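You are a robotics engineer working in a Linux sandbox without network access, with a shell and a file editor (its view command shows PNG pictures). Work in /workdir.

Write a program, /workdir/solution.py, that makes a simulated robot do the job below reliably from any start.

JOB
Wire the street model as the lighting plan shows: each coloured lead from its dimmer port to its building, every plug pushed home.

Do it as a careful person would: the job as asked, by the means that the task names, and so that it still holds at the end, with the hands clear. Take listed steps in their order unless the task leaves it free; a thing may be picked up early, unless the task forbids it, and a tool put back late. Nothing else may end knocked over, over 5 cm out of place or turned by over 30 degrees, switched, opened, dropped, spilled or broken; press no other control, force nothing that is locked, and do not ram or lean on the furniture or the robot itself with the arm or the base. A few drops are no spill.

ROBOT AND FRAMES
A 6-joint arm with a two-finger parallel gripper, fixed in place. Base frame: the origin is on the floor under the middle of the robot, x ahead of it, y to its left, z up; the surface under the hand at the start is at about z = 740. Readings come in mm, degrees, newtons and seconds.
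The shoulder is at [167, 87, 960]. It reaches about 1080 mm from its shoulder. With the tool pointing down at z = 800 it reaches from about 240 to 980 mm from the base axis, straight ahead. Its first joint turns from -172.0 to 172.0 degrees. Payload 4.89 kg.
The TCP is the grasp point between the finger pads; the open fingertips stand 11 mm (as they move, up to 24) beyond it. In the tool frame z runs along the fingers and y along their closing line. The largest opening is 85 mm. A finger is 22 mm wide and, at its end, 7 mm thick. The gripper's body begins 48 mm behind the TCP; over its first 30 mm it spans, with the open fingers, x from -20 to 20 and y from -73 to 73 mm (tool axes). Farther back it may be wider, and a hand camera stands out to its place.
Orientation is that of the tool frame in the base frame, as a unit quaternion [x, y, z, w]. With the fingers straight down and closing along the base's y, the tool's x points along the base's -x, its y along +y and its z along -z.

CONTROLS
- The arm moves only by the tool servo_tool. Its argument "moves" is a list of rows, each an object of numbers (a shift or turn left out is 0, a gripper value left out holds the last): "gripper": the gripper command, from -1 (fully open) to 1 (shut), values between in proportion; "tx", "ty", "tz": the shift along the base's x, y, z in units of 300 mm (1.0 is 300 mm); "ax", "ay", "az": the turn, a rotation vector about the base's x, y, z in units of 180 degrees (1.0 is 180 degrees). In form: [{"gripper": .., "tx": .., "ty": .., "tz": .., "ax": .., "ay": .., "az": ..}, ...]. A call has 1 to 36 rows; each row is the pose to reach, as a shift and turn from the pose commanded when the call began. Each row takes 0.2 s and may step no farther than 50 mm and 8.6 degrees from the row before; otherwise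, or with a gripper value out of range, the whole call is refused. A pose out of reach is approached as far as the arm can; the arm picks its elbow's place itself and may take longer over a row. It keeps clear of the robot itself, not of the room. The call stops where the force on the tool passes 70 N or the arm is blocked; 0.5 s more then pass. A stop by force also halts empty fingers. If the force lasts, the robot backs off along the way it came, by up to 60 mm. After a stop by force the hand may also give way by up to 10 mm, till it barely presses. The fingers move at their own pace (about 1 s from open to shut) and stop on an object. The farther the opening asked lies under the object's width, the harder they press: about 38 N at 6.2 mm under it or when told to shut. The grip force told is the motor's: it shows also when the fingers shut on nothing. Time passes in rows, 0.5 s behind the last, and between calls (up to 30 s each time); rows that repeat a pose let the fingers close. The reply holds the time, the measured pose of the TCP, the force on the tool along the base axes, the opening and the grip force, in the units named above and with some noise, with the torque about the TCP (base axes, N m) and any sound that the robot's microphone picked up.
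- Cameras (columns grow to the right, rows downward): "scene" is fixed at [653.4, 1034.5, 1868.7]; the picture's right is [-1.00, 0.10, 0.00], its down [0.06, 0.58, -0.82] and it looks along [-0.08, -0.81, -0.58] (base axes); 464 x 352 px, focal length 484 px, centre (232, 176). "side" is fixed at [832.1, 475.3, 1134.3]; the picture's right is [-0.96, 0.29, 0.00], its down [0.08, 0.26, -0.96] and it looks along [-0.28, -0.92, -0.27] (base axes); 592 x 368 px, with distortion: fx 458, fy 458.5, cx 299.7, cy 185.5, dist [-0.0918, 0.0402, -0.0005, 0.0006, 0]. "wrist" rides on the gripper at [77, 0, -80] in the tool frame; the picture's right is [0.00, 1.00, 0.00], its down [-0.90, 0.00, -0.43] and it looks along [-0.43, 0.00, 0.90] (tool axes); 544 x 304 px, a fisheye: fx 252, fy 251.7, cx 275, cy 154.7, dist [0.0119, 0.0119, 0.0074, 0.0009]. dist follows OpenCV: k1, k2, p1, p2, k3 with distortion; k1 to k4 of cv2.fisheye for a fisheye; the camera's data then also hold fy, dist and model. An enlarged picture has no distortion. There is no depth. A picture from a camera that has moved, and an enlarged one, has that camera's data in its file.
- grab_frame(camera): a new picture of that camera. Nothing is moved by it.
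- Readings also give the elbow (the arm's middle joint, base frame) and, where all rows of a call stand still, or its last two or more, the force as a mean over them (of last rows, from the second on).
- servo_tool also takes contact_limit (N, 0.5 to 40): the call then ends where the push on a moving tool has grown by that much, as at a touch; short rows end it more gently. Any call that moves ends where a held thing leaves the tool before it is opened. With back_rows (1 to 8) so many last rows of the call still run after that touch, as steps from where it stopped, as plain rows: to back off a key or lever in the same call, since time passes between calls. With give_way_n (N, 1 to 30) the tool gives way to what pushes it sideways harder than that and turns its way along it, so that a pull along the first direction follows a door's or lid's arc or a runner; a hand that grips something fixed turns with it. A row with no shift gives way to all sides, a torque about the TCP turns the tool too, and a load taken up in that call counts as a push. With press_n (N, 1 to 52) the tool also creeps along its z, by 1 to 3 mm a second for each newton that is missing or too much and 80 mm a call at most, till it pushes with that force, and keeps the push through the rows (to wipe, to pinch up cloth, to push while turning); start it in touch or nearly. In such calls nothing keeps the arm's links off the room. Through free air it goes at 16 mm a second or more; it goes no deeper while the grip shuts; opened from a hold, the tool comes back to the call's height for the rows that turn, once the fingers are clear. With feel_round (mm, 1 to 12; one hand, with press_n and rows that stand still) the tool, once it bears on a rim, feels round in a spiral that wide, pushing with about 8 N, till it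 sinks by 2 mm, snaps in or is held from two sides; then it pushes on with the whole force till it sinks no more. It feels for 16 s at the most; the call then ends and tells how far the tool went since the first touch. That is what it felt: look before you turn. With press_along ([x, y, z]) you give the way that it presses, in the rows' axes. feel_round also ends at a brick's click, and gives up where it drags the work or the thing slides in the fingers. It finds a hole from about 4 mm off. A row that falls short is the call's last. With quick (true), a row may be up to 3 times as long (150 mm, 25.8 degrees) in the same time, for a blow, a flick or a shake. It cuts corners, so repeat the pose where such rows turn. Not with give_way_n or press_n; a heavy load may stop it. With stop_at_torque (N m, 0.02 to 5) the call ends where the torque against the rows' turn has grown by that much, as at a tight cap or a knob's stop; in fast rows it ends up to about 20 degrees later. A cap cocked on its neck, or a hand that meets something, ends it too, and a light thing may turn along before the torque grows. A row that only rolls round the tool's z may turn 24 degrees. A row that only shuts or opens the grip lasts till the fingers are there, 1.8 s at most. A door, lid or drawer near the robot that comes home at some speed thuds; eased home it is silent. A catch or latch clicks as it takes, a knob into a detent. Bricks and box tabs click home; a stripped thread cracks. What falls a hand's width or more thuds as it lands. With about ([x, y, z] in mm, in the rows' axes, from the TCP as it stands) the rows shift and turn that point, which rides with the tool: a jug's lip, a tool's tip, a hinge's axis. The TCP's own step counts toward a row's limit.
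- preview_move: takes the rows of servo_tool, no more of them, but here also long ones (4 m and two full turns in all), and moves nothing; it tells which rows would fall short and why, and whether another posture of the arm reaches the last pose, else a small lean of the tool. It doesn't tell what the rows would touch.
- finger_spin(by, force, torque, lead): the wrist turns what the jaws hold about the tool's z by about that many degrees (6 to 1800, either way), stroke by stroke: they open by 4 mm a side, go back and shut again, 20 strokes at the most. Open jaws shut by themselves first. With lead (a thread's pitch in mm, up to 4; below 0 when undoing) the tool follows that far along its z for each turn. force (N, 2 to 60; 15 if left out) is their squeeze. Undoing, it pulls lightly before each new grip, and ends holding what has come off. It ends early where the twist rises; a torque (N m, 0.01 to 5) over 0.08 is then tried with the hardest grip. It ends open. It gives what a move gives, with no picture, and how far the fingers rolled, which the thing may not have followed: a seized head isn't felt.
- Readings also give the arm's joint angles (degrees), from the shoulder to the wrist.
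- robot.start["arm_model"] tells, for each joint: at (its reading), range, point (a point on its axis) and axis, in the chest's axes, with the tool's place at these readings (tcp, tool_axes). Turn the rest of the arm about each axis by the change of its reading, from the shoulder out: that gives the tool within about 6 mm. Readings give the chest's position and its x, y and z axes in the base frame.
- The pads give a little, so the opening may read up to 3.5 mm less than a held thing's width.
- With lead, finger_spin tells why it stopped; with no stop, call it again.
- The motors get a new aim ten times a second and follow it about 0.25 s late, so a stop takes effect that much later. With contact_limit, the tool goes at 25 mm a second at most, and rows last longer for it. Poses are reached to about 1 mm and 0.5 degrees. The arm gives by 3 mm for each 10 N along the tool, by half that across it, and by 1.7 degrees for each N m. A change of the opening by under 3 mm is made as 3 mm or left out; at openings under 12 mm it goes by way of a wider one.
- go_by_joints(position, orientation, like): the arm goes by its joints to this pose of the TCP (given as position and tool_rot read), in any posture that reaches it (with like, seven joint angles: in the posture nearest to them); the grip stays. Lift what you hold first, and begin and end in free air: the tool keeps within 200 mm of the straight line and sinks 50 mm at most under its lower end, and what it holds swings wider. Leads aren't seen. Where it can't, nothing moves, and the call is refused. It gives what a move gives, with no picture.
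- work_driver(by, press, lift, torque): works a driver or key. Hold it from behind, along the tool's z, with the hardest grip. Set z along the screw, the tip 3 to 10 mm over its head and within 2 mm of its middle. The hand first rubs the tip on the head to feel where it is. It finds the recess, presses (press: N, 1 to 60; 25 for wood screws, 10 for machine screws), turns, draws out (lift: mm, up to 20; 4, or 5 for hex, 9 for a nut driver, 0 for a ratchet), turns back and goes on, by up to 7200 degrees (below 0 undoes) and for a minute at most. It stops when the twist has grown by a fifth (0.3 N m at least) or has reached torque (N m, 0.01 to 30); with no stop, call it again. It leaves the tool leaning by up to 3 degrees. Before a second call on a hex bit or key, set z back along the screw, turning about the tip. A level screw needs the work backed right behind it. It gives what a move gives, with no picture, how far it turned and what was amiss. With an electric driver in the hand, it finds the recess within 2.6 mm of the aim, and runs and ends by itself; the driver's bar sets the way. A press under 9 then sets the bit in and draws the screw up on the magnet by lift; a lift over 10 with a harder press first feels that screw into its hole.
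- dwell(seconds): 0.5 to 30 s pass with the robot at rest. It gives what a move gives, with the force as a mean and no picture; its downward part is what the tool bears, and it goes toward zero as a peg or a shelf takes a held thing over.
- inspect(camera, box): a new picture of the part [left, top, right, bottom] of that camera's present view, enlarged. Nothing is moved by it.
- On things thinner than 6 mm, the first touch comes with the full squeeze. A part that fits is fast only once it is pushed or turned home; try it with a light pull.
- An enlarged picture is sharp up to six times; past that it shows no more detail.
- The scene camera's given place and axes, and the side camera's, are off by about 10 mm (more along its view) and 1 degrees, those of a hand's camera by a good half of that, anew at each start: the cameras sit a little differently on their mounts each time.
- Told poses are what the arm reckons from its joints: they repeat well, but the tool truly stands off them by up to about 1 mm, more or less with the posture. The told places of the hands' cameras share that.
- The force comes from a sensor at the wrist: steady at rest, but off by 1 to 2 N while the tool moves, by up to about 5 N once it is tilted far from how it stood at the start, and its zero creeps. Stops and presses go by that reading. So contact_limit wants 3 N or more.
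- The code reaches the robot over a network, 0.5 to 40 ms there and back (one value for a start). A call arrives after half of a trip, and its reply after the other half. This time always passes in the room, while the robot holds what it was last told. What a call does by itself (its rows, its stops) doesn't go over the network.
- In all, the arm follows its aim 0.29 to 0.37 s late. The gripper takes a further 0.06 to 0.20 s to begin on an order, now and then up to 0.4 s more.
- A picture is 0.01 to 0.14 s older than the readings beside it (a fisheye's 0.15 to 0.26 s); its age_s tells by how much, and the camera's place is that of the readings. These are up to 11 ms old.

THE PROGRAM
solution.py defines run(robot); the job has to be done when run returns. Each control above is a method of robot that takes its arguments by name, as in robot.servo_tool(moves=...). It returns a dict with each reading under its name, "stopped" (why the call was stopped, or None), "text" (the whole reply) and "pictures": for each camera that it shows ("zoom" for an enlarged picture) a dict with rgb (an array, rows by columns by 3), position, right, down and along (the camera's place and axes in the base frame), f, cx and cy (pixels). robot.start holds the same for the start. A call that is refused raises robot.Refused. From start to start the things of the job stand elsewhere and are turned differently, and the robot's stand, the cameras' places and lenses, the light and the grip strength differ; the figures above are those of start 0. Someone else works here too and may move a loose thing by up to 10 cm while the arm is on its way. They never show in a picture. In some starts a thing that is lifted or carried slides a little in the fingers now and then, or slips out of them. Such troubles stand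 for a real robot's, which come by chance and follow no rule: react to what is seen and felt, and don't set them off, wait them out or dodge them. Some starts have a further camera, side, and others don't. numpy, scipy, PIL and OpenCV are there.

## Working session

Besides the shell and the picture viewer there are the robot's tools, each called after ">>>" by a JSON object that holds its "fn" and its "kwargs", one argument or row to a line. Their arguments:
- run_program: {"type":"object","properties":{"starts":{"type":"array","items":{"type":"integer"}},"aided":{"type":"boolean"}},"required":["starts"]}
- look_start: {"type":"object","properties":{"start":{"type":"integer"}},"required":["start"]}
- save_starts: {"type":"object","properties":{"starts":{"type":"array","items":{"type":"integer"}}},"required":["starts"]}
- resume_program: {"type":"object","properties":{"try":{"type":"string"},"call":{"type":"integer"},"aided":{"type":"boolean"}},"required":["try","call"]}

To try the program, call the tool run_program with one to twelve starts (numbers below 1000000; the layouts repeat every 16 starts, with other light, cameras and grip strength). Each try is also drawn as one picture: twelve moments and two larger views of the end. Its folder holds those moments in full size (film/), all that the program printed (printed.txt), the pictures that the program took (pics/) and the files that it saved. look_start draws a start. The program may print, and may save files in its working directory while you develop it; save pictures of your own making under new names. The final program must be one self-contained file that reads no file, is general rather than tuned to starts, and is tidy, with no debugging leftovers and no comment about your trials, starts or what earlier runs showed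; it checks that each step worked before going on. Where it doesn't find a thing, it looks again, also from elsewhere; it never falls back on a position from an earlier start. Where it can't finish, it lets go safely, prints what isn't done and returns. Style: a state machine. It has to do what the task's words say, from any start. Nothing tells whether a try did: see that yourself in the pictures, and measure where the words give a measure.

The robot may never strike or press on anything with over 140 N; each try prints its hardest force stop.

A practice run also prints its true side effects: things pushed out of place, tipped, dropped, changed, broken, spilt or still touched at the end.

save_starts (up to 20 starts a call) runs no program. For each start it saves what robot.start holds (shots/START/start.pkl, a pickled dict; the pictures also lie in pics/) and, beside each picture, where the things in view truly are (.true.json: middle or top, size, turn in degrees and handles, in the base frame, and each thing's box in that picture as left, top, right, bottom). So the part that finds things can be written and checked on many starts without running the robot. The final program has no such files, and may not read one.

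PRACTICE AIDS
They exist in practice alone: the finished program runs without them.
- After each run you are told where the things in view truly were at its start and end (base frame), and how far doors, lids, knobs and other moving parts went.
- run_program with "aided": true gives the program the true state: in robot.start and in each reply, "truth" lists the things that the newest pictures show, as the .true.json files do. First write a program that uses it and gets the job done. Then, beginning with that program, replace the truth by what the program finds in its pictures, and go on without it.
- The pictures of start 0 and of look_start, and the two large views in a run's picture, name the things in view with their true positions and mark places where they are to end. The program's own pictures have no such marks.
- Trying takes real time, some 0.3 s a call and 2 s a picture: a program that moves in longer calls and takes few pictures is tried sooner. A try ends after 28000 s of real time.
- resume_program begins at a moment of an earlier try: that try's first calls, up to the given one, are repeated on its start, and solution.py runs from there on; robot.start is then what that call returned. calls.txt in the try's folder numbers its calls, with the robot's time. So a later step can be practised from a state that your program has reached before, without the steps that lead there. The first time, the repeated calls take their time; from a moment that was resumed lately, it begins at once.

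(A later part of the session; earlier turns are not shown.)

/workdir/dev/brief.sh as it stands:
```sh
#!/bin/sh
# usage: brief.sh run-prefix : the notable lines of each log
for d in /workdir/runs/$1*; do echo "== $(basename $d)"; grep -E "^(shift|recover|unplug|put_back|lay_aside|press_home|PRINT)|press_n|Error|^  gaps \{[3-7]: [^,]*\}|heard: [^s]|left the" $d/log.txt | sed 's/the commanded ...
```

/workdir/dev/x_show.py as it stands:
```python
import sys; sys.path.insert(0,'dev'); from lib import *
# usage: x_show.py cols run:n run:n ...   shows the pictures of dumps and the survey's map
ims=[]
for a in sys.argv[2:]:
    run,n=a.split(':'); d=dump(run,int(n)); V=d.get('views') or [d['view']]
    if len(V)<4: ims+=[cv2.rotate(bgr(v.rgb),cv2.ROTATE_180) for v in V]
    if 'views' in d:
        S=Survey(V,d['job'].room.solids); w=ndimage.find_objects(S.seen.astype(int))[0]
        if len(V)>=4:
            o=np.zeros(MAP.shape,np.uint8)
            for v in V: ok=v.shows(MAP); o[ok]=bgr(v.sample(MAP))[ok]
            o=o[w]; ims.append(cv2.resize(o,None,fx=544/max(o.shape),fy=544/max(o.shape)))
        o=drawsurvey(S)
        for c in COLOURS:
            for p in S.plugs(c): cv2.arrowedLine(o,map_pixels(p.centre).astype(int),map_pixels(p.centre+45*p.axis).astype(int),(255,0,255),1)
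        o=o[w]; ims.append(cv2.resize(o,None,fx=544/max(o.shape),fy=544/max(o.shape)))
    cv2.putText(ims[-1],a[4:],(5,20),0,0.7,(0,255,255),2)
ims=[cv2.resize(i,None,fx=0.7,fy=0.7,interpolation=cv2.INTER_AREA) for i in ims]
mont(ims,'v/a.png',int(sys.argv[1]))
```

>>> {"fn": "run_program", "kwargs": {
  "starts": [0,1,5,8],
  "aided": true
}}

```text
start 0: the program ran to its end; ended at 1580 s after 783 calls; force stops 0; side effects: street white lead a on the floor; street white lead b on the floor; picture: runs/020_start0/film.png
truly, at the start (base frame, mm): red model lead middle [199.0, -564.0, 743.0]; red plug middle [282.0, -662.0, 747.0], turned -149.0 degrees; red plug middle [245.0, -685.0, 747.0], turned -149.0 degrees; blue model lead middle [748.0, -223.0, 744.0]; blue plug middle [803.0, -291.0, 747.0], turned -105.0 degrees; blue plug middle [791.0, -334.0, 747.0], turned -105.0 degrees; yellow model lead middle [328.0, -574.0, 743.0]; yellow plug middle [404.0, -681.0, 747.0], turned -158.0 degrees; yellow plug middle [363.0, -697.0, 747.0], turned -158.0 degrees; green model lead middle [804.0, -213.0, 743.0]; green plug middle [911.0, -285.0, 747.0], turned -134.0 degrees; green plug middle [881.0, -317.0, 747.0], turned -134.0 degrees; white model lead middle [64.0, -735.0, 743.0]; white plug middle [189.0, -768.0, 747.0], turned -115.0 degrees; white plug middle [170.0, -808.0, 747.0], turned -115.0 degrees
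truly, at the end (base frame, mm): red model lead middle [481.0, -214.0, 755.0]; red plug middle [528.0, -327.0, 778.0], turned -135.0 degrees; red plug middle [608.0, -247.0, 778.0], turned -134.0 degrees; blue model lead middle [362.0, -362.0, 770.0]; blue plug middle [503.0, -353.0, 778.0], turned 46.0 degrees; blue plug middle [387.0, -468.0, 778.0], turned 45.0 degrees; yellow model lead middle [502.0, -229.0, 773.0]; yellow plug middle [477.0, -378.0, 778.0], turned -136.0 degrees; yellow plug middle [648.0, -206.0, 778.0], turned -134.0 degrees; green model lead middle [328.0, -374.0, 759.0]; green plug middle [452.0, -404.0, 778.0], turned 45.0 degrees; green plug middle [346.0, -509.0, 778.0], turned 44.0 degrees; white model lead middle [179.0, -491.0, 5.0]; white plug middle [36.0, -473.0, 10.0], turned -84.0 degrees; white plug middle [74.0, -531.0, 7.0], turned -99.0 degrees; lighting plan middle [718.0, -621.0, 872.0], turned -143.0 degrees
filled 8 {'white': 13, 'blue': 6} cpu 69

start 1: the program ran to its end; ended at 807 s after 427 calls; force stops 0; side effects: none; picture: runs/020_start1/film.png
truly, at the start (base frame, mm): red model lead middle [387.0, -775.0, 746.0]; red plug middle [516.0, -775.0, 747.0], turned -104.0 degrees; red plug middle [506.0, -818.0, 747.0], turned -104.0 degrees; blue model lead middle [798.0, -137.0, 743.0]; blue plug middle [916.0, -188.0, 747.0], turned -124.0 degrees; blue plug middle [892.0, -225.0, 747.0], turned -124.0 degrees; yellow model lead middle [430.0, -451.0, 743.0]; yellow plug middle [480.0, -570.0, 747.0], turned -167.0 degrees; yellow plug middle [437.0, -580.0, 747.0], turned -167.0 degrees; green model lead middle [936.0, -76.0, 743.0]; green plug middle [1049.0, -139.0, 747.0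], turned -129.0 degrees; green plug middle [1021.0, -173.0, 747.0], turned -129.0 degrees; white model lead middle [303.0, -596.0, 743.0]; white plug middle [360.0, -712.0, 747.0], turned -164.0 degrees; white plug middle [318.0, -724.0, 747.0], turned -164.0 degrees
truly, at the end (base frame, mm): red model lead middle [365.0, -581.0, 743.0]; red plug middle [432.0, -682.0, 747.0], turned -159.0 degrees; red plug middle [416.0, -701.0, 747.0], turned -153.0 degrees; blue model lead middle [522.0, -334.0, 755.0]; blue plug middle [529.0, -468.0, 778.0], turned -135.0 degrees; blue plug middle [644.0, -353.0, 778.0], turned -135.0 degrees; yellow model lead middle [647.0, -231.0, 756.0]; yellow plug middle [619.0, -378.0, 778.0], turned -135.0 degrees; yellow plug middle [790.0, -206.0, 777.0], turned -127.0 degrees; green model lead middle [454.0, -396.0, 759.0]; green plug middle [488.0, -509.0, 778.0], turned 44.0 degrees; green plug middle [593.0, -404.0, 778.0], turned -135.0 degrees; white model lead middle [568.0, -288.0, 758.0]; white plug middle [568.0, -429.0, 778.0], turned -135.0 degrees; white plug middle [708.0, -288.0, 778.0], turned -135.0 degrees; lighting plan middle [864.0, -605.0, 872.0], turned -152.0 degrees
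filled 8 {'yellow': 1, 'red': 12} cpu 46

start 5: the program ran to its end; ended at 805 s after 413 calls; force stops 0; side effects: none; picture: runs/020_start5/film.png
truly, at the start (base frame, mm): red model lead middle [318.0, -732.0, 743.0]; red plug middle [426.0, -802.0, 747.0], turned -132.0 degrees; red plug middle [397.0, -834.0, 747.0], turned -132.0 degrees; blue model lead middle [691.0, -181.0, 743.0]; blue plug middle [800.0, -238.0, 747.0], turned -116.0 degrees; blue plug middle [781.0, -278.0, 747.0], turned -116.0 degrees; yellow model lead middle [326.0, -560.0, 743.0]; yellow plug middle [424.0, -647.0, 747.0], turned -148.0 degrees; yellow plug middle [387.0, -670.0, 747.0], turned -148.0 degrees; green model lead middle [812.0, -177.0, 743.0]; green plug middle [891.0, -275.0, 747.0], turned -143.0 degrees; white model lead middle [158.0, -736.0, 743.0]; white plug middle [279.0, -781.0, 747.0], turned -120.0 degrees; white plug middle [257.0, -819.0, 747.0], turned -120.0 degrees
truly, at the end (base frame, mm): red model lead middle [488.0, -206.0, 754.0]; red plug middle [528.0, -327.0, 777.0], turned -136.0 degrees; red plug middle [608.0, -247.0, 778.0], turned -135.0 degrees; blue model lead middle [391.0, -310.0, 772.0]; blue plug middle [387.0, -468.0, 778.0], turned -135.0 degrees; blue plug middle [503.0, -352.0, 778.0], turned -135.0 degrees; yellow model lead middle [479.0, -227.0, 765.0]; yellow plug middle [477.0, -378.0, 778.0], turned -135.0 degrees; yellow plug middle [649.0, -206.0, 779.0], turned -135.0 degrees; green model lead middle [323.0, -378.0, 755.0]; green plug middle [346.0, -509.0, 778.0], turned -136.0 degrees; green plug middle [452.0, -404.0, 778.0], turned -134.0 degrees; white model lead middle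 [428.0, -289.0, 761.0]; white plug middle [426.0, -428.0, 778.0], turned -136.0 degrees; white plug middle [567.0, -288.0, 777.0], turned -134.0 degrees; lighting plan middle [710.0, -678.0, 872.0], turned -151.0 degrees
filled 10 {} cpu 37

start 8: the program ran to its end; ended at 1382 s after 671 calls; force stops 0; side effects: none; picture: runs/020_start8/film.png
truly, at the start (base frame, mm): red model lead middle [450.0, -719.0, 743.0]; red plug middle [528.0, -822.0, 747.0], turned -152.0 degrees; red plug middle [489.0, -843.0, 747.0], turned -153.0 degrees; blue model lead middle [811.0, -161.0, 743.0]; blue plug middle [894.0, -259.0, 747.0], turned -150.0 degrees; blue plug middle [856.0, -281.0, 747.0], turned -150.0 degrees; yellow model lead middle [479.0, -669.0, 744.0]; yellow plug middle [566.0, -697.0, 747.0], turned -147.0 degrees; green model lead middle [907.0, -233.0, 743.0]; green plug middle [969.0, -331.0, 747.0], turned -136.0 degrees; green plug middle [937.0, -361.0, 747.0], turned -136.0 degrees; white model lead middle [199.0, -659.0, 743.0]; white plug middle [295.0, -746.0, 747.0], turned -142.0 degrees; white plug middle [260.0, -773.0, 747.0], turned -142.0 degrees
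truly, at the end (base frame, mm): red model lead middle [592.0, -244.0, 752.0]; red plug middle [634.0, -362.0, 778.0], turned -136.0 degrees; red plug middle [713.0, -282.0, 777.0], turned -133.0 degrees; blue model lead middle [479.0, -370.0, 757.0]; blue plug middle [494.0, -503.0, 778.0], turned -135.0 degrees; blue plug middle [609.0, -388.0, 778.0], turned -135.0 degrees; yellow model lead middle [617.0, -296.0, 762.0]; yellow plug middle [755.0, -241.0, 778.0], turned -135.0 degrees; yellow plug middle [583.0, -413.0, 778.0], turned 46.0 degrees; green model lead middle [434.0, -410.0, 755.0]; green plug middle [453.0, -544.0, 778.0], turned -136.0 degrees; green plug middle [557.0, -439.0, 778.0], turned -134.0 degrees; white model lead middle [539.0, -324.0, 763.0]; white plug middle [532.0, -464.0, 778.0], turned 45.0 degrees; white plug middle [673.0, -324.0, 778.0], turned 45.0 degrees; lighting plan middle [854.0, -651.0, 872.0], turned -125.0 degrees
filled 10 {'yellow': 4, 'white': 1} cpu 60
```

```bash
cd /workdir && dev/brief.sh 020 170
```

```text
== 020_start0
  gaps {3: 0.0} [([-14.0, 73.0, 38.0], 0, 90), ([-107.0, -235.0, 7.0], -63, 90)]
PRINT tow: there is no clear way for the hand
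recover #99 t=177 white 7 at [  55. -481.   95.   20.    5.] gap 13.9
lay_aside #99 t=177 white 7 at [  55. -481.   95.   20.    5.] gap 13.9
    #106 {} [ 109.7 -350.1  109.8] F [0.1 0.2 0.7] gap 25.2 ['heard: thud, thud']
shift #116 t=214 green 6 at [-15. 430. 417.   0.  -1.] gap 25.2
shift #136 t=258 green 6 at [ -15. -400.  417.    0.   -1.] gap 25.2
  gaps {6: -0.25} [([-14.0, -35.0, 38.0], -180, 90), ([-111.0, 286.0, 7.0], -112, 90)]
shift #215 t=412 yellow 5 at [-15. 430. 417.   0.  -1.] gap 25.5
  gaps {5: 0.0} [([-14.0, 1.0, 38.0], 0, 90), ([-25.0, -299.0, 7.0], -52, 90)]
shift #296 t=570 blue 4 at [ -15. -400.  417.    0.   -1.] gap 24.4
PRINT pick: the fingers met something over the blue plug
recover #324 t=634 blue 4 at [ 10. 403.  11.  72.  -0.] gap 25.2
PRINT pick: the fingers met something over the blue plug
recover #344 t=666 blue 4 at [ 12. 404.   9.  69.   0.] gap 25.2
shift #356 t=680 blue 4 at [ -15. -400.  417.    0.   -1.] gap 25.2
shift #377 t=728 blue 4 at [ -15. -400.  417.    0.   -1.] gap 25.2
  gaps {4: 0.0} [([-14.0, 37.0, 38.0], 0, 90), ([-41.0, 278.0, 10.0], 121, 102)]
unplug #423 t=834 blue 8 at [-74. 336. 301.  -0.  -1.] gap 25.5
    #429 {} [-52.1  36.6  30.3] F [ 0.5 -0.2 -0.2] gap 13.6 ['heard: pop']
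lay_aside #429 t=848 blue 4 at [-53.  37.  30.   0.   5.] gap 13.6
shift #446 t=890 blue 4 at [ -15. -400.  417.    0.   -1.] gap 25.2
  gaps {4: -0.25} [([-14.0, 37.0, 38.0], 0, 90), ([-40.0, 282.0, 10.0], 122, 103)]
unplug #494 t=1003 blue 8 at [-74. 336. 301.  -0.  -1.] gap 25.2
    #500 {} [-52.2  35.8  30.8] F [ 0.8 -0.4 -0.2] gap 13.9 ['heard: pop']
lay_aside #500 t=1018 blue 4 at [-53.  36.  31.  -0.   5.] gap 13.9
shift #517 t=1060 blue 4 at [ -15. -400.  417.    0.   -1.] gap 25.2
  gaps {4: 0.0} [([-14.0, 37.0, 38.0], 0, 90), ([-41.0, 276.0, 7.0], -160, 90)]
unplug #563 t=1162 blue 8 at [-74. 336. 301.  -0.  -1.] gap 25.5
    #569 {} [-52.3  36.4  30.4] F [ 0.7 -0.6 -0.2] gap 13.6 ['heard: pop']
lay_aside #569 t=1177 blue 4 at [-53.  36.  30.   0.   5.] gap 13.6
shift #586 t=1218 blue 4 at [ -15. -400.  417.    0.   -1.] gap 25.2
  gaps {4: 0.0} [([-38.0, 342.0, 14.0], 75, 61), ([-14.0, 37.0, 38.0], 0, 90)]
unplug #634 t=1326 blue 8 at [-74. 336. 301.  -0.  -1.] gap 24.4
    #640 {} [-51.9  36.1  30.2] F [ 0.1 -0.1  0. ] gap 13.6 ['heard: pop']
lay_aside #640 t=1341 blue 4 at [-52.  36.  31.   0.   5.] gap 13.6
shift #657 t=1382 blue 4 at [ -15. -400.  417.    0.   -1.] gap 25.2
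  gaps {4: -0.25} [([-14.0, 37.0, 38.0], -179, 90), ([-137.0, 252.0, 7.0], -149, 90)]
PRINT no way to take the white lead
PRINT not done: 2 of the white lead's plugs aren't in
== 020_start1
shift #30 t=50 red 3 at [-86. 430. 399.   0.   9.] gap 25.1
shift #51 t=100 red 3 at [-86. 430. 399.   0.   9.] gap 25.1
shift #72 t=148 green 6 at [-86. 430. 399.   0.   9.] gap 25.1
  gaps {6: 0.0} [([-99.0, 291.0, 8.0], -103, 88), ([-15.0, -34.0, 38.0], -1, 90)]
shift #149 t=300 blue 4 at [-86. 430. 399.   0.   9.] gap 25.1
  gaps {4: 0.0} [([-74.0, 347.0, 7.0], 45, 90), ([-14.0, 37.0, 38.0], 0, 90)]
shift #226 t=452 yellow 5 at [ -15. -400.  417.   -0.   -1.] gap 25.1
PRINT pick: the yellow plug can't be taken where it was seen
recover #246 t=502 yellow 5 at [   7. -550.  122.   23.   20.] gap 25.1
shift #253 t=509 yellow 5 at [ -15. -400.  417.   -0.   -1.] gap 25.1
  gaps {5: 0.0} [([-14.0, 2.0, 38.0], 0, 90), ([-161.0, -360.0, 7.0], -86, 90)]
  gaps {7: 0.0} [([-14.0, -70.0, 38.0], 0, 90), ([-82.0, -369.0, 7.0], -60, 90)]
PRINT no way to take the red lead
PRINT not done: 2 of the red lead's plugs aren't in
== 020_start5
shift #30 t=50 red 3 at [-15. 430. 417.   0.  -1.] gap 25.3
  gaps {3: 0.0} [([-15.0, 71.0, 37.0], -1, 92), ([-92.0, -245.0, 7.0], -60, 90)]
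shift #109 t=201 green 6 at [ -15. -400.  417.    0.   -1.] gap 24.3
  gaps {6: -0.5} [([-78.0, 321.0, 7.0], 74, 89), ([-15.0, -36.0, 38.0], 0, 90)]
shift #186 t=353 white 7 at [-15. 430. 417.   0.  -1.] gap 24.3
  gaps {7: 0.25} [([-16.0, -72.0, 38.0], 0, 91), ([-34.0, -338.0, 7.0], -44, 90)]
shift #265 t=509 yellow 5 at [ -15. -400.  417.    0.   -1.] gap 25.3
  gaps {5: 0.0} [([-15.0, -1.0, 38.0], 0, 90), ([-54.0, -303.0, 7.0], -60, 90)]
shift #342 t=660 blue 4 at [-15. 430. 417.   0.  -1.] gap 25.3
  gaps {4: 0.25} [([-96.0, 334.0, 7.0], 76, 90), ([-15.0, 36.0, 38.0], 0, 91)]
== 020_start8
shift #30 t=48 yellow 5 at [-86. 430. 399.   0.   9.] gap 24.5
shift #51 t=94 red 3 at [-86. 430. 399.   0.   9.] gap 24.5
  gaps {3: 0.0} [([-14.0, 72.0, 38.0], 0, 90), ([-124.0, -316.0, 7.0], -82, 90)]
shift #130 t=249 green 6 at [ -15. -400.  417.    0.   -1.] gap 24.8
  gaps {6: 0.25} [([-78.0, 330.0, 7.0], 93, 89), ([-13.0, -37.0, 38.0], 0, 89)]
    #225 {'press_n': 40.0, 'feel_round': 5.0} [-27.4  -2.6  39.7] F [-10.5   2.8   1.8] gap 13.6 ['the tool went since the first touch: [-1.9, -2.0, 5.1]']
PRINT plug_in: the yellow plug didn't go home
recover #227 t=455 yellow 5 at [-43.  -0.  35.   0.  -0.] gap 13.6
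lay_aside #227 t=455 yellow 5 at [-43.  -0.  35.   0.  -0.] gap 13.6
shift #244 t=496 yellow 5 at [-86. 430. 399.   0.   9.] gap 24.8
  gaps {5: 0.25} [([-14.0, -1.0, 38.0], 180, 90), ([-81.0, -177.0, 7.0], 159, 90)]
PRINT pick: the yellow plug can't be taken where it was seen
recover #293 t=602 yellow 0 at [ -96. -153.  122.  -59.   20.] gap 25.5
unplug #297 t=609 yellow 0 at [ -74. -300.  301.    0.   -1.] gap 25.5
    #303 {} [-52.    0.3  30.8] F [0.5 0.2 0.8] gap 13.6 ['heard: pop']
lay_aside #303 t=623 yellow 5 at [-53.   0.  30.   0.   5.] gap 13.6
shift #320 t=664 yellow 5 at [-86. 430. 399.   0.   9.] gap 25.2
  gaps {5: 0.25} [([-14.0, -1.0, 38.0], 180, 90)]
unplug #367 t=766 yellow 0 at [ -74. -300.  301.    0.   -1.] gap 25.5
    #373 {} [-52.1   0.   30.7] F [ 0.1 -0.1  0.4] gap 13.6 ['heard: pop']
lay_aside #373 t=780 yellow 5 at [-51.   0.  30.   0.   5.] gap 13.6
shift #391 t=824 yellow 5 at [-86. 430. 399.   0.   9.] gap 25.2
  gaps {5: 0.25} [([-14.0, -1.0, 38.0], -179, 90)]
shift #471 t=984 blue 4 at [ -15. -400.  417.    0.   -1.] gap 25.5
  gaps {4: 0.0} [([-69.0, 334.0, 7.0], 55, 90), ([-13.0, 35.0, 38.0], 0, 90)]
shift #544 t=1125 white 7 at [ -15. -400.  417.    0.   -1.] gap 25.5
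    #575 {} [-72.5 -71.7  94.5] F [-0.4 -0.8 -0.1] gap 13.6 ['heard: thud']
  gaps {7: 0.25} [([-14.0, -73.0, 38.0], 0, 90), ([-177.0, -120.0, -275.0], -68, 13)]
unplug #598 t=1234 white 2 at [ -15. -400.  417.    0.   -1.] gap 25.5
    #604 {} [-52.6 -71.6  30.4] F [-0.1  0.2  0.8] gap 13.6 ['heard: pop']
lay_aside #604 t=1248 white 7 at [-52. -72.  29.   0.   5.] gap 13.6
  gaps {7: 0.25} [([-14.0, -73.0, 37.0], 180, 92), ([62.0, -363.0, 7.0], 120, 90)]
```

View /workdir/runs/020_start0/film.png

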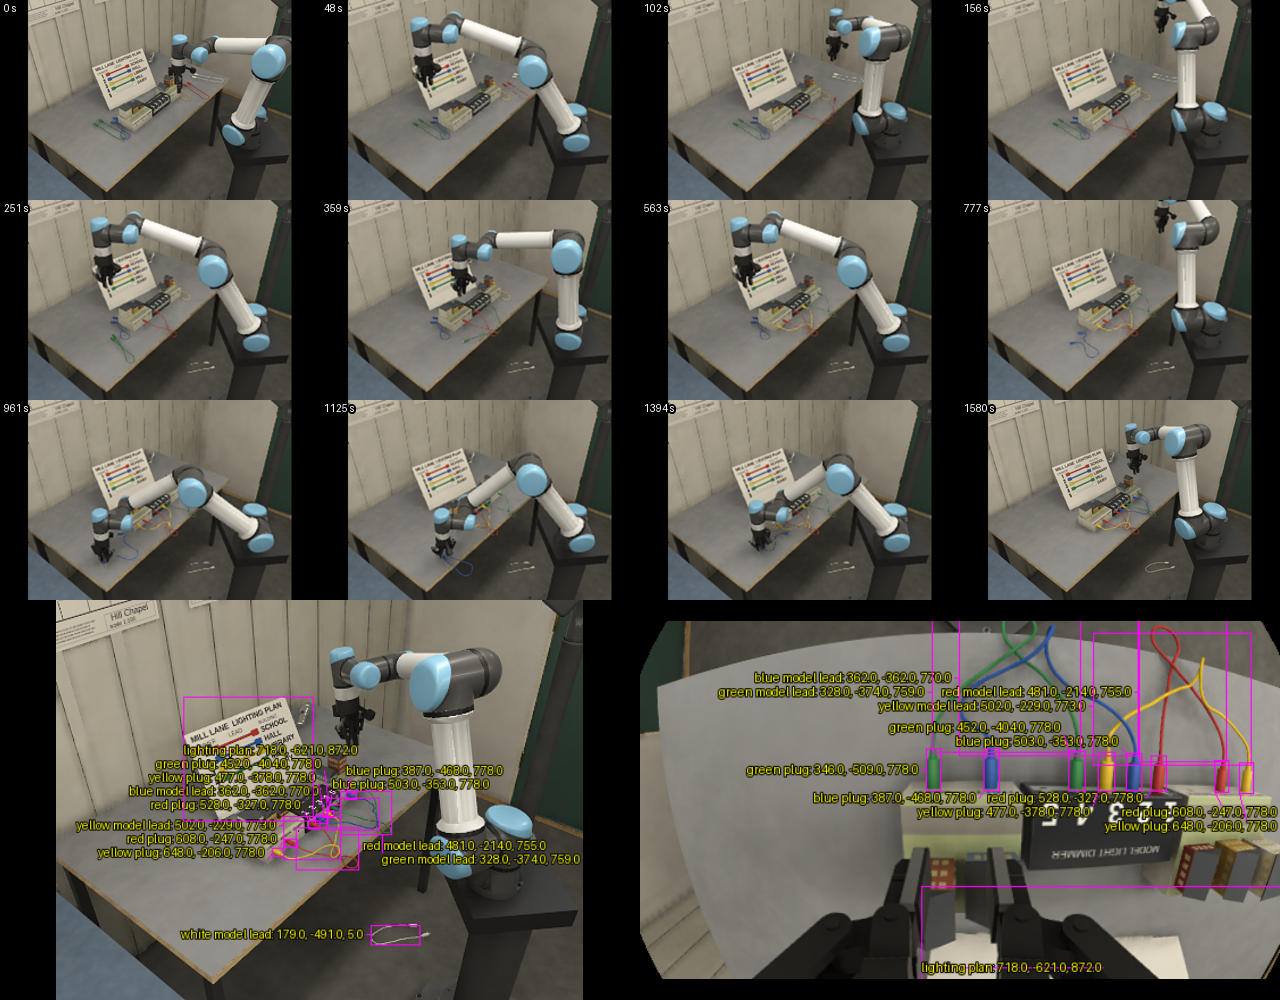

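```bash
cd /workdir && sed -n '/^choose #7[0-9]/,/^choose #1[1-9]/p' runs/020_start0/log.txt | cut -c1-260 | head -60; cat runs/020_start0/calls.txt | sed -n '95,110p' | cut -c1-200
```

```text
choose #79 t=145 red 1 at [  1. 185. 210.   0. -11.] gap 25.5
  survey d10 4 {'blue': [([157.0, 293.0], 28)], 'green': [([229.0, 372.0], 0), ([228.0, 329.0], 0)]}
  survey d11 4 {'yellow': [([150.0, -267.0], -24), ([132.0, -308.0], -24)], 'white': [([74.0, -520.0], 20), ([59.0, -480.0], 20)]}
pick #89 t=156 white 7 at [ -15. -400.  417.    0.   -1.] gap 25.5
  survey d12 1 {'white': [([75.0, -520.0], 20), ([60.0, -478.0], 20)]}
  survey d13 1 {'white': [([76.0, -517.0], 24), ([61.0, -476.0], 24)]}
  fit (array([  57.9, -479.8,    7. ]), 20.3, 0.0) truth [([58.0, -479.0, 7.0], 20, 90), ([73.0, -520.0, 7.0], 20, 90)]
    #97 {'contact_limit': 6.0} [  55.5 -481.1    2. ] F [ 0.7 -0.3  0.4] gap 25.5 []
tow #99 t=177 white 7 at [  55. -481.   95.   20.    5.] gap 13.9
PRINT tow: there is no clear way for the hand
recover #99 t=177 white 7 at [  55. -481.   95.   20.    5.] gap 13.9
lay_aside #99 t=177 white 7 at [  55. -481.   95.   20.    5.] gap 13.9
    #104 {'contact_limit': 4.0} [ 110.  -349.9    3.5] F [-0.1  0.3  1.1] gap 13.9 ["stopped in row 10: the force on the tool changed by as much as was asked; the commanded pose now lies on the row's line, as far along as the tool got"]
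    #106 {} [ 109.7 -350.1  109.8] F [0.1 0.2 0.7] gap 25.2 ['heard: thud, thud']
choose #106 t=204 white 7 at [ 110. -350.  110.    0.    0.] gap 25.2
  survey d14 4 {'yellow': [([149.0, -267.0], -24), ([132.0, -308.0], -24)], 'white': []}
  survey d15 4 {'blue': [([156.0, 293.0], 32)], 'green': [([229.0, 329.0], 0), ([230.0, 372.0], 0)]}
shift #116 t=214 green 6 at [-15. 430. 417.   0.  -1.] gap 25.2
  survey d16 1 {'blue': [], 'green': []}
    #120 {'contact_limit': 6.0} [ 40.7 371.6   4.9] F [0.6 0.1 0.4] gap 25.2 []
    #121 {'contact_limit': 4.0} [ 41.  371.6  -0.1] F [ 0.4 -0.1  1.2] gap 25.2 ["stopped in row 12: the force on the tool changed by as much as was asked; the commanded pose now lies on the row's line, as far along as the tool got"]
    eased [ 0.6 -0.1  0.6] None
  shifted [ 39.  371.    0.   36.9   0. ] 1 hand [-135.   422.     8.   -19.5    0. ]
choose #126 t=247 green 6 at [-135.  422.    8.  -19.    0.] gap 25.2
choose #702 t=1481 blue 4 at [  1.  36. 210.  -0. -11.] gap 24.9
find_other_end #702 t=1481 blue 4 at [  1.  36. 210.  -0. -11.] gap 24.9
  survey d99 1 {'blue': [([-137.0, 252.0], 32)]}
pick #704 t=1484 blue 8 at [-74. 336. 301.  -0.  -1.] gap 24.9
  survey d100 1 {'blue': [([-135.0, 252.0], 32)]}
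  survey d101 1 {'blue': [([-135.0, 253.0], 32)]}
  fit (array([-136.5,  251.5,    7. ]), 30.8, 0.0) truth [([-14.0, 37.0, 38.0], -179, 90), ([-137.0, 252.0, 7.0], -149, 90)]
    #712 {'contact_limit': 6.0} [-138.6  250.8    2.5] F [ 0.1 -0.4 -0.8] gap 24.4 []
carry #714 t=1504 blue 8 at [-139.  251.   95.   31.    5.] gap 13.9
  inhand d102 [-2.6 -0.  -4.3] 5.1 centre [ -38.4 -127.8   37.1] truth [([-14.0, 37.0, 38.0], -179, 90), ([-38.0, -128.0, 37.0], -180, 90)]
plug_in #717 t=1512 blue 8 at [ -41. -127.   33.    0.    5.] gap 13.9
    #720 {'contact_limit': 24.0} [ -16.5 -126.4   33.7] F [-22.5   2.    4. ] gap 13.9 ['heard: snap']
    eased [-0.1  0.1 -0.2] [ -14.2 -126.3   37.9]
  gaps {8: -0.25} [([-14.0, 37.0, 38.0], -179, 90), ([-14.0, -127.0, 38.0], -180, 90)]
choose #727 t=1527 blue 8 at [   1. -127.  210.   -0.  -11.] gap 25.5
  survey d103 4 {}
  survey d104 4 {'white': []}
  survey d105 4 {'white': []}
  survey d106 4 {}
  survey d107 4 {}
  survey d108 4 {'white': []}
  survey d109 4 {}
  survey d110 4 {}
  survey d111 4 {'white': []}
  survey d112 4 {}
PRINT no way to take the white lead
choose #777 t=1569 blue 8 at [ -6. 462. 417. -30.  -1.] gap 25.5
verify #777 t=1569 blue 8 at [ -6. 462. 417. -30.  -1.] gap 25.5
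  gaps {0: 0.5, 1: 0.0} [([-14.0, 37.0, 38.0], -179, 90), ([-14.0, -127.0, 38.0], -180, 90)]
  gaps {3: 0.0, 4: 0.0, 5: 0.0, 6: 0.0} [([-14.0, 37.0, 38.0], -179, 90), ([-14.0, -127.0, 38.0], -180, 90)]
  gaps {8: 0.0, 9: 0.0} [([-14.0, 37.0, 38.0], -179, 90), ([-14.0, -127.0, 38.0], -180, 90)]
finish #783 t=1580 blue 8 at [   1. -156.  210.   -0.  -11.] gap 25.5
PRINT not done: 2 of the white lead's plugs aren't in
95 169.5 s servo_tool
96 170.5 s servo_tool
97 172.6 s servo_tool
98 173.9 s servo_tool
99 176.6 s servo_tool
100 180.9 s servo_tool
101 185.4 s servo_tool
102 190.3 s servo_tool
103 197.1 s servo_tool
104 200.0 s servo_tool
105 201.3 s servo_tool
106 204.0 s servo_tool
107 207.7 s servo_tool
108 207.7 s inspect
109 207.7 s inspect
110 207.7 s inspect
```

```bash
cd /workdir && sed -n '1,45p' runs/020_start1/log.txt | cut -c1-260
```

```text
find_model #0 t=0 None None at [535.  58. 299.   0.  -0.] gap 85.2
  model 55 [ 628.1 -389.4  739.7] -44.97944442711193 [ 0.5 -6.7  6.3 -0.2  0.2  0. ] 0.25718735279464716
read_plan #18 t=35 None None at [  -9. -160.  146.   30.   14.] gap 85.2
choose #20 t=39 None None at [  4.  -0. 421.  -0.  40.] gap 85.2
  survey d1 4 {'red': [([216.0, -389.0], 32), ([195.0, -351.0], 32)], 'yellow': [([24.0, -234.0], -28), ([-1.0, -271.0], -32)], 'white': [([39.0, -419.0], -28), ([14.0, -456.0], -28)]}
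  survey d2 4 {'blue': [([72.0, 302.0], 12), ([64.0, 346.0], 12)], 'green': [([124.0, 474.0], 8), ([128.0, 430.0], 8)]}
shift #30 t=50 red 3 at [-86. 430. 399.   0.   9.] gap 25.1
  survey d3 1 {'red': [], 'white': [([16.0, -456.0], -28)]}
    #34 {'contact_limit': 6.0} [  29.9 -496.8    5.4] F [ 0.4 -0.4 -0.4] gap 25.1 []
    #35 {'contact_limit': 4.0} [  29.5 -496.6    0.2] F [-0.1 -0.4  0.5] gap 25.1 ["stopped in row 11: the force on the tool changed by as much as was asked; the commanded pose now lies on the row's line, as far along as the tool got"]
    eased [0.1 0.1 0.6] None
  shifted [  30.  -497.     0.   296.1    0. ] 36 hand [-135. -335.    8. -100.    0.]
choose #41 t=87 red 3 at [-135. -335.    8. -100.    0.] gap 25.1
  survey d4 4 {'red': [([62.0, -387.0], -36), ([68.0, -413.0], -24)], 'yellow': [([24.0, -234.0], -28), ([-1.0, -271.0], -32)], 'white': [([38.0, -422.0], -24), ([18.0, -458.0], -28)]}
  survey d5 4 {'blue': [([72.0, 302.0], 12), ([63.0, 345.0], 12)], 'green': [([128.0, 430.0], 8), ([124.0, 474.0], 8)]}
shift #51 t=100 red 3 at [-86. 430. 399.   0.   9.] gap 25.1
  survey d6 1 {'red': [], 'white': []}
    #55 {'contact_limit': 6.0} [-138.7 -344.1    5.1] F [ 0.1 -0.1  0.1] gap 25.1 []
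    #56 {'contact_limit': 4.0} [-138.5 -344.4    0.4] F [-0.4 -0.6  0.4] gap 25.1 ["stopped in row 11: the force on the tool changed by as much as was asked; the commanded pose now lies on the row's line, as far along as the tool got"]
    eased [-0.7 -0.3  0.2] None
  shifted [-139.  -344.     0.   255.9    0. ] -20 hand [-135.  -335.     8.   -82.5    0. ]
choose #62 t=136 red 3 at [-135. -335.    8.  -82.    0.] gap 25.1
  survey d7 4 {'red': [([70.0, -346.0], -24), ([74.0, -371.0], -8)], 'yellow': [([24.0, -234.0], -28), ([0.0, -271.0], -32)], 'white': [([35.0, -422.0], -24), ([19.0, -458.0], -28)]}
  survey d8 4 {'blue': [([71.0, 302.0], 12), ([63.0, 345.0], 12)], 'green': [([123.0, 474.0], 8), ([128.0, 430.0], 8)]}
shift #72 t=148 green 6 at [-86. 430. 399.   0.   9.] gap 25.1
  survey d9 1 {'green': []}
    #76 {'contact_limit': 6.0} [-96.8 424.1   5.4] F [ 0.4 -0.4  0. ] gap 25.1 []
    #77 {'contact_limit': 4.0} [-96.5 424.3   0.2] F [-0.2  0.1  0.6] gap 25.1 ["stopped in row 12: the force on the tool changed by as much as was asked; the commanded pose now lies on the row's line, as far along as the tool got"]
    eased [0.1 0.5 0.8] None
  shifted [-98.  424.    0.  100.4   0. ] 7 hand [-135.  407.    8.   91.    0.]
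choose #82 t=180 green 6 at [-135.  407.    8.   91.    0.] gap 24.8
  survey d10 4 {'blue': [([72.0, 302.0], 12), ([64.0, 344.0], 16)], 'green': [([2.0, 338.0], 8), ([38.0, 449.0], 8)]}
  survey d11 4 {'red': [([69.0, -347.0], -24), ([74.0, -372.0], -8)], 'yellow': [([23.0, -234.0], -28), ([-1.0, -271.0], -32)], 'white': [([34.0, -422.0], -24), ([18.0, -458.0], -28)]}
pick #92 t=192 green 6 at [ -15. -400.  417.   -0.   -1.] gap 24.8
  survey d12 1 {'blue': [([69.0, 300.0], 12), ([62.0, 343.0], 16)], 'green': [([4.0, 337.0], 8)]}
  survey d13 1 {'blue': [([70.0, 302.0], 12), ([65.0, 344.0], 16)], 'green': [([2.0, 337.0], 8)]}
  fit (array([  1. , 336.4,   7. ]), 6.9, 0.0) truth [([35.0, 450.0, 7.0], 1, 90), ([1.0, 338.0, 7.0], 6, 90)]
    #100 {'contact_limit': 6.0} [ -1.5 335.8   4.3] F [0.2 0.1 0.3] gap 24.8 []
tow #102 t=217 green 6 at [ -2. 336.  95.   7.   0.] gap 13.9
carry #103 t=220 green 6 at [-120.  404.   95.    0.   -0.] gap 13.6
  inhand d14 [-2.7  0.  -2.5] -0.1 centre [-38.5 -36.2  37.7] truth [([-99.0, 291.0, 8.0], -103, 88), ([-38.0, -36.0, 39.0], -3, 92)]
plug_in #106 t=229 green 6 at [-41. -36.  35.   0.  -0.] gap 13.6
    #109 {'contact_limit': 24.0} [-18.5 -34.7  34.4] F [-21.4   2.8   2.9] gap 13.6 ['heard: snap']
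    eased [ 0.1  0.3 -0.2] [-15.8 -34.7  36.5]
  gaps {6: 0.0} [([-99.0, 291.0, 8.0], -103, 88), ([-15.0, -34.0, 38.0], -1, 90)]
```

```bash
cd /workdir && python3 dev/x_show.py 4 020_start1:1 020_start1:4 020_start1:7 020_start1:10 && grep -n "survey" runs/020_start1/log.txt | tail -12 | cut -c1-200
```

```text
168:  survey d51 1 {'white': [([-81.0, -372.0], -60)]}
169:  survey d52 1 {'white': [([-82.0, -372.0], -60)]}
179:  survey d54 4 {'red': [([70.0, -347.0], -24), ([72.0, -371.0], -16)]}
180:  survey d55 4 {'red': [([69.0, -346.0], -24), ([72.0, -371.0], -16)]}
181:  survey d56 4 {'red': []}
182:  survey d57 4 {}
183:  survey d58 4 {}
184:  survey d59 4 {'red': []}
185:  survey d60 4 {'red': [([69.0, -347.0], -24), ([72.0, -371.0], -16)]}
186:  survey d61 4 {'red': [([70.0, -347.0], -24), ([72.0, -372.0], -20)]}
187:  survey d62 4 {'red': [([73.0, -373.0], -20), ([70.0, -348.0], -24)]}
188:  survey d63 4 {'red': [([-31.0, -340.0], 0), ([-64.0, -337.0], -4)]}
```

View /workdir/v/a.png

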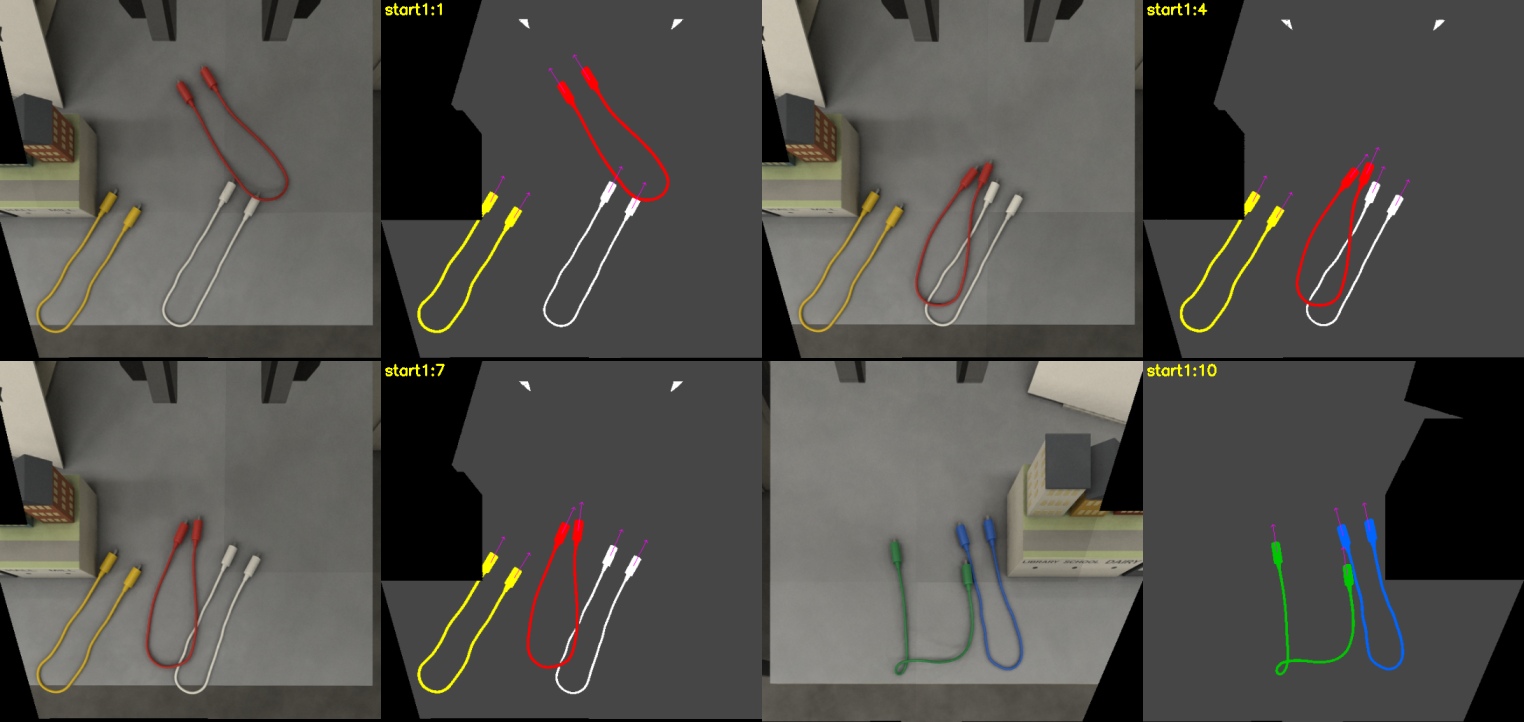

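```bash
cd /workdir && awk '/^choose #(19|20)/,/^shift #244/' runs/020_start8/log.txt | sed 's/the commanded pose.*//' | cut -c1-250 | head -40; echo; awk '/^shift #544/,/^unplug/' runs/020_start8/log.txt | sed 's/the commanded pose.*//' | cut -c1-250; echo;  awk '/^shift #296/,/^shift #356/' runs/020_start0/log.txt | sed 's/the commanded pose.*//' | cut -c1-250
```

```text
choose #20 t=37 None None at [  4.   0. 421.   0.  40.] gap 85.3
  survey d1 4 {'red': [([223.0, -370.0], -16)], 'yellow': [([175.0, -213.0], -8)], 'white': [([17.0, -439.0], -8), ([12.0, -482.0], -8)]}
  survey d2 4 {'blue': [([99.0, 328.0], -16), ([86.0, 287.0], -12)], 'green': [([203.0, 332.0], 0), ([202.0, 288.0], 0)], 'white': []}
shift #30 t=48 yellow 5 at [-86. 430. 399.   0.   9.] gap 24.5
  survey d3 1 {'red': [], 'yellow': [], 'white': []}
    #34 {'contact_limit': 6.0} [  83.9 -303.8    5.1] F [-0.3 -0.8  0.7] gap 24.5 []
    #35 {'contact_limit': 4.0} [  84.1 -303.9    0.5] F [-0.6 -0.4  0.8] gap 24.5 ["stopped in row 11: the force on the tool changed by as much as was asked; 
    eased [-0.4  0.3  0.4] None
  shifted [  84.  -303.     0.    48.1    0. ] 29 hand [-135.  -350.     8.    18.1    0. ]
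choose #41 t=84 yellow 5 at [-135. -350.    8.   18.    0.] gap 24.5
  survey d4 4 {'red': [([224.0, -371.0], -16)], 'yellow': [([40.0, -350.0], 68), ([-9.0, -342.0], 60)], 'white': [([16.0, -439.0], -8), ([12.0, -482.0], -8)]}
  survey d5 4 {'blue': [([99.0, 328.0], -16), ([86.0, 287.0], -12)], 'green': [([202.0, 332.0], 0), ([201.0, 288.0], 0)], 'white': []}
shift #51 t=94 red 3 at [-86. 430. 399.   0.   9.] gap 24.5
  survey d6 1 {'red': [], 'yellow': [([41.0, -349.0], 72)]}
    #55 {'contact_limit': 6.0} [  14.8 -288.5    5.3] F [-0.  -0.6 -0.2] gap 24.5 []
    #56 {'contact_limit': 4.0} [  14.8 -288.7    0.7] F [-0.2 -0.9  0.9] gap 24.5 ["stopped in row 9: the force on the tool changed by as much as was asked; 
    eased [-0.5 -0.4  0.8] None
  shifted [  14.  -287.     0.    71.3    0. ] -22 hand [-135.  -500.     8.    94.9    0. ]
choose #62 t=130 red 3 at [-135. -500.    8.   95.    0.] gap 25.2
  survey d7 4 {'red': [([80.0, -526.0], 8), ([79.0, -469.0], -4)], 'yellow': [([35.0, -351.0], 76), ([-10.0, -342.0], 60)], 'white': [([16.0, -439.0], -8), ([11.0, -482.0], -8)]}
  survey d8 4 {'blue': [([98.0, 328.0], -16), ([86.0, 287.0], -12)], 'green': [([203.0, 287.0], -4), ([203.0, 332.0], 0)], 'white': []}
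pick #72 t=142 red 3 at [-86. 430. 399.   0.   9.] gap 25.2
  survey d9 1 {'red': [([81.0, -527.0], 8), ([81.0, -469.0], -4)], 'white': []}
  survey d10 1 {'red': [([80.0, -527.0], 8), ([81.0, -468.0], -4)], 'white': [([19.0, -484.0], -24)]}
  fit (array([  78.4, -468.7,    7. ]), -4.5, 0.0) truth [([78.0, -469.0, 7.0], -4, 90), ([80.0, -528.0, 7.0], 7, 90)]
    #80 {'contact_limit': 6.0} [  75.7 -468.5    2.3] F [-0.1 -0.8  0. ] gap 25.2 []
tow #82 t=165 red 3 at [  76. -469.   95.   -5.    5.] gap 13.9
carry #83 t=169 red 3 at [-120. -481.   95.   -0.    5.] gap 13.9
  inhand d11 [-3.1 -0.  -4.5] 5.1 centre [-38.4  72.   38.4] truth [([-37.0, 71.0, 38.0], 0, 90), ([-124.0, -318.0, 7.0], -82, 90)]
plug_in #87 t=180 red 3 at [-41.  72.  33.   0.   5.] gap 13.9
    #90 {'contact_limit': 24.0} [-17.1  72.8  33.2] F [-19.7  -1.9   3. ] gap 13.9 ['heard: snap']
    eased [-0.6 -0.7  0. ] [-14.2  72.7  37.6]
  gaps {3: 0.0} [([-14.0, 72.0, 38.0], 0, 90), ([-124.0, -316.0, 7.0], -82, 90)]
choose #96 t=194 red 3 at [  1.  72. 210.   0. -11.] gap 25.2
find_other_end #96 t=194 red 3 at [  1.  72. 210.   0. -11.] gap 25.2
  survey d12 1 {'red': [([-125.0, -318.0], -80)]}
pick #98 t=197 red 1 at [ -74. -228.  301.    0.   -1.] gap 25.2
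  survey d13 1 {'red': [([-124.0, -319.0], -80)]}
  survey d14 1 {'red': [([-124.0, -319.0], -80)]}
  fit (array([-125. , -316.4,    7. ]), -81.6, 0.0) truth [([-14.0, 72.0, 38.0], 0, 90), ([-124.0, -316.0, 7.0], -82, 90)]

shift #544 t=1125 white 7 at [ -15. -400.  417.    0.   -1.] gap 25.5
  survey d79 1 {'white': []}
    #548 {'contact_limit': 6.0} [-148.9 -187.2    5.2] F [ 0.1 -0.1  1.4] gap 25.5 []
    #549 {'contact_limit': 4.0} [-149.  -187.1    0.7] F [-0.4  0.1  1.6] gap 25.5 ["stopped in row 10: the force on the tool changed by as much as was asked; 
    eased [0.1 0.8 0.4] None
  shifted [-150.  -187.     0.   323.7    0. ] 136 hand [-135.  -335.     8.  -173.1    0. ]
choose #557 t=1168 white 7 at [-135. -335.    8. -173.    0.] gap 25.2
  survey d80 4 {'white': [([-99.0, -351.0], -40), ([61.0, -335.0], 4)]}
pick #563 t=1177 white 7 at [ -15. -400.  417.    0.   -1.] gap 25.2
  survey d81 1 {'white': [([62.0, -336.0], 4)]}
  survey d82 1 {'white': [([62.0, -336.0], 4)]}
  fit (array([  60.1, -336.5,    7. ]), 4.7, 0.0) truth [([60.0, -337.0, 7.0], 5, 90), ([-99.0, -352.0, 7.0], 140, 90)]
    #571 {'contact_limit': 6.0} [  57.1 -337.     1.7] F [-0.1  0.3  1. ] gap 25.2 []
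tow #573 t=1197 white 7 at [  57. -337.   95.    5.    5.] gap 13.6
carry #574 t=1200 white 7 at [-120. -347.   95.    0.    5.] gap 13.6
    #575 {} [-72.5 -71.7  94.5] F [-0.4 -0.8 -0.1] gap 13.6 ['heard: thud']
  inhand d83 [-3.5  0.  -4.9] 4.8 centre [-38.8 -71.6  37. ] truth [([-38.0, -73.0, 37.0], -1, 90), ([-141.0, -72.0, -287.0], -56, 27)]
plug_in #577 t=1207 white 7 at [-42. -72.  33.   0.   5.] gap 13.6
    #580 {'contact_limit': 24.0} [-17.6 -71.5  33.2] F [-19.8  -1.4   4.7] gap 13.6 ['heard: snap']
    eased [-0.1  0.2 -2.3] [-14.6 -71.5  38.2]
  gaps {7: 0.25} [([-14.0, -73.0, 38.0], 0, 90), ([-177.0, -120.0, -275.0], -68, 13)]
choose #586 t=1221 white 7 at [  1. -72. 210.   0. -11.] gap 25.5
find_other_end #586 t=1221 white 7 at [  1. -72. 210.   0. -11.] gap 25.5
  survey d84 1 {}
  survey d85 4 {'white': []}
  survey d86 4 {'white': []}
unplug #598 t=1234 white 2 at [ -15. -400.  417.    0.   -1.] gap 25.5

shift #296 t=570 blue 4 at [ -15. -400.  417.    0.   -1.] gap 24.4
  survey d43 1 {'blue': []}
    #300 {'contact_limit': 6.0} [-10.9 341.    5.2] F [0.  0.  0.5] gap 24.4 []
    #301 {'contact_limit': 4.0} [-11.2 341.    0. ] F [0.1 0.4 0.5] gap 24.4 ["stopped in row 10: the force on the tool changed by as much as was asked; 
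    eased [-0.2  0.1 -0.2] None
  shifted [-11.  342.    0.   71.9   0. ] -17 hand [-135.   392.     8.    89.6    0. ]
choose #306 t=604 blue 4 at [-135.  392.    8.   90.    0.] gap 25.2
  survey d44 4 {'blue': [([11.0, 406.0], 72), ([60.0, 415.0], 72)]}
  survey d45 4 {'white': []}
pick #316 t=616 blue 4 at [ -15. -400.  417.    0.   -1.] gap 25.2
  survey d46 1 {'blue': [([11.0, 407.0], 72), ([61.0, 416.0], 72)]}
  survey d47 1 {'blue': [([12.0, 407.0], 72), ([62.0, 417.0], 72)]}
  fit (array([ 11.1, 405. ,   7. ]), 71.8, 0.0) truth [([12.0, 406.0, 7.0], 72, 90), ([61.0, 414.0, 7.0], 72, 90)]
    #324 {'contact_limit': 6.0} [ 10.2 402.7  10.5] F [ 0.8 -0.2  2. ] gap 25.2 ["stopped in row 7: the force on the tool changed by as much as was asked; 
PRINT pick: the fingers met something over the blue plug
recover #324 t=634 blue 4 at [ 10. 403.  11.  72.  -0.] gap 25.2
choose #326 t=637 blue 4 at [ 10. 403. 110.  72.  -0.] gap 25.2
  survey d48 4 {'blue': [([12.0, 406.0], 68), ([59.0, 414.0], 72)]}
  survey d49 4 {'white': []}
pick #336 t=648 blue 4 at [ -15. -400.  417.    0.   -1.] gap 25.2
  survey d50 1 {'blue': [([13.0, 409.0], 68), ([60.0, 416.0], 68)]}
  survey d51 1 {'blue': [([12.0, 409.0], 72), ([60.0, 416.0], 72)]}
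  fit (array([ 12.2, 406.6,   7. ]), 69.4, 0.0) truth [([12.0, 407.0, 7.0], 70, 90), ([60.0, 413.0, 7.0], 71, 90)]
    #344 {'contact_limit': 6.0} [ 11.9 403.9   8.7] F [-0.3 -0.1  2.7] gap 25.2 ["stopped in row 7: the force on the tool changed by as much as was asked; 
PRINT pick: the fingers met something over the blue plug
recover #344 t=666 blue 4 at [ 12. 404.   9.  69.   0.] gap 25.2
choose #346 t=670 blue 4 at [ 12. 404. 110.  69.   0.] gap 25.2
  survey d52 4 {'blue': [([12.0, 407.0], 68), ([60.0, 412.0], 64)]}
  survey d53 4 {'white': []}
shift #356 t=680 blue 4 at [ -15. -400.  417.    0.   -1.] gap 25.2
```

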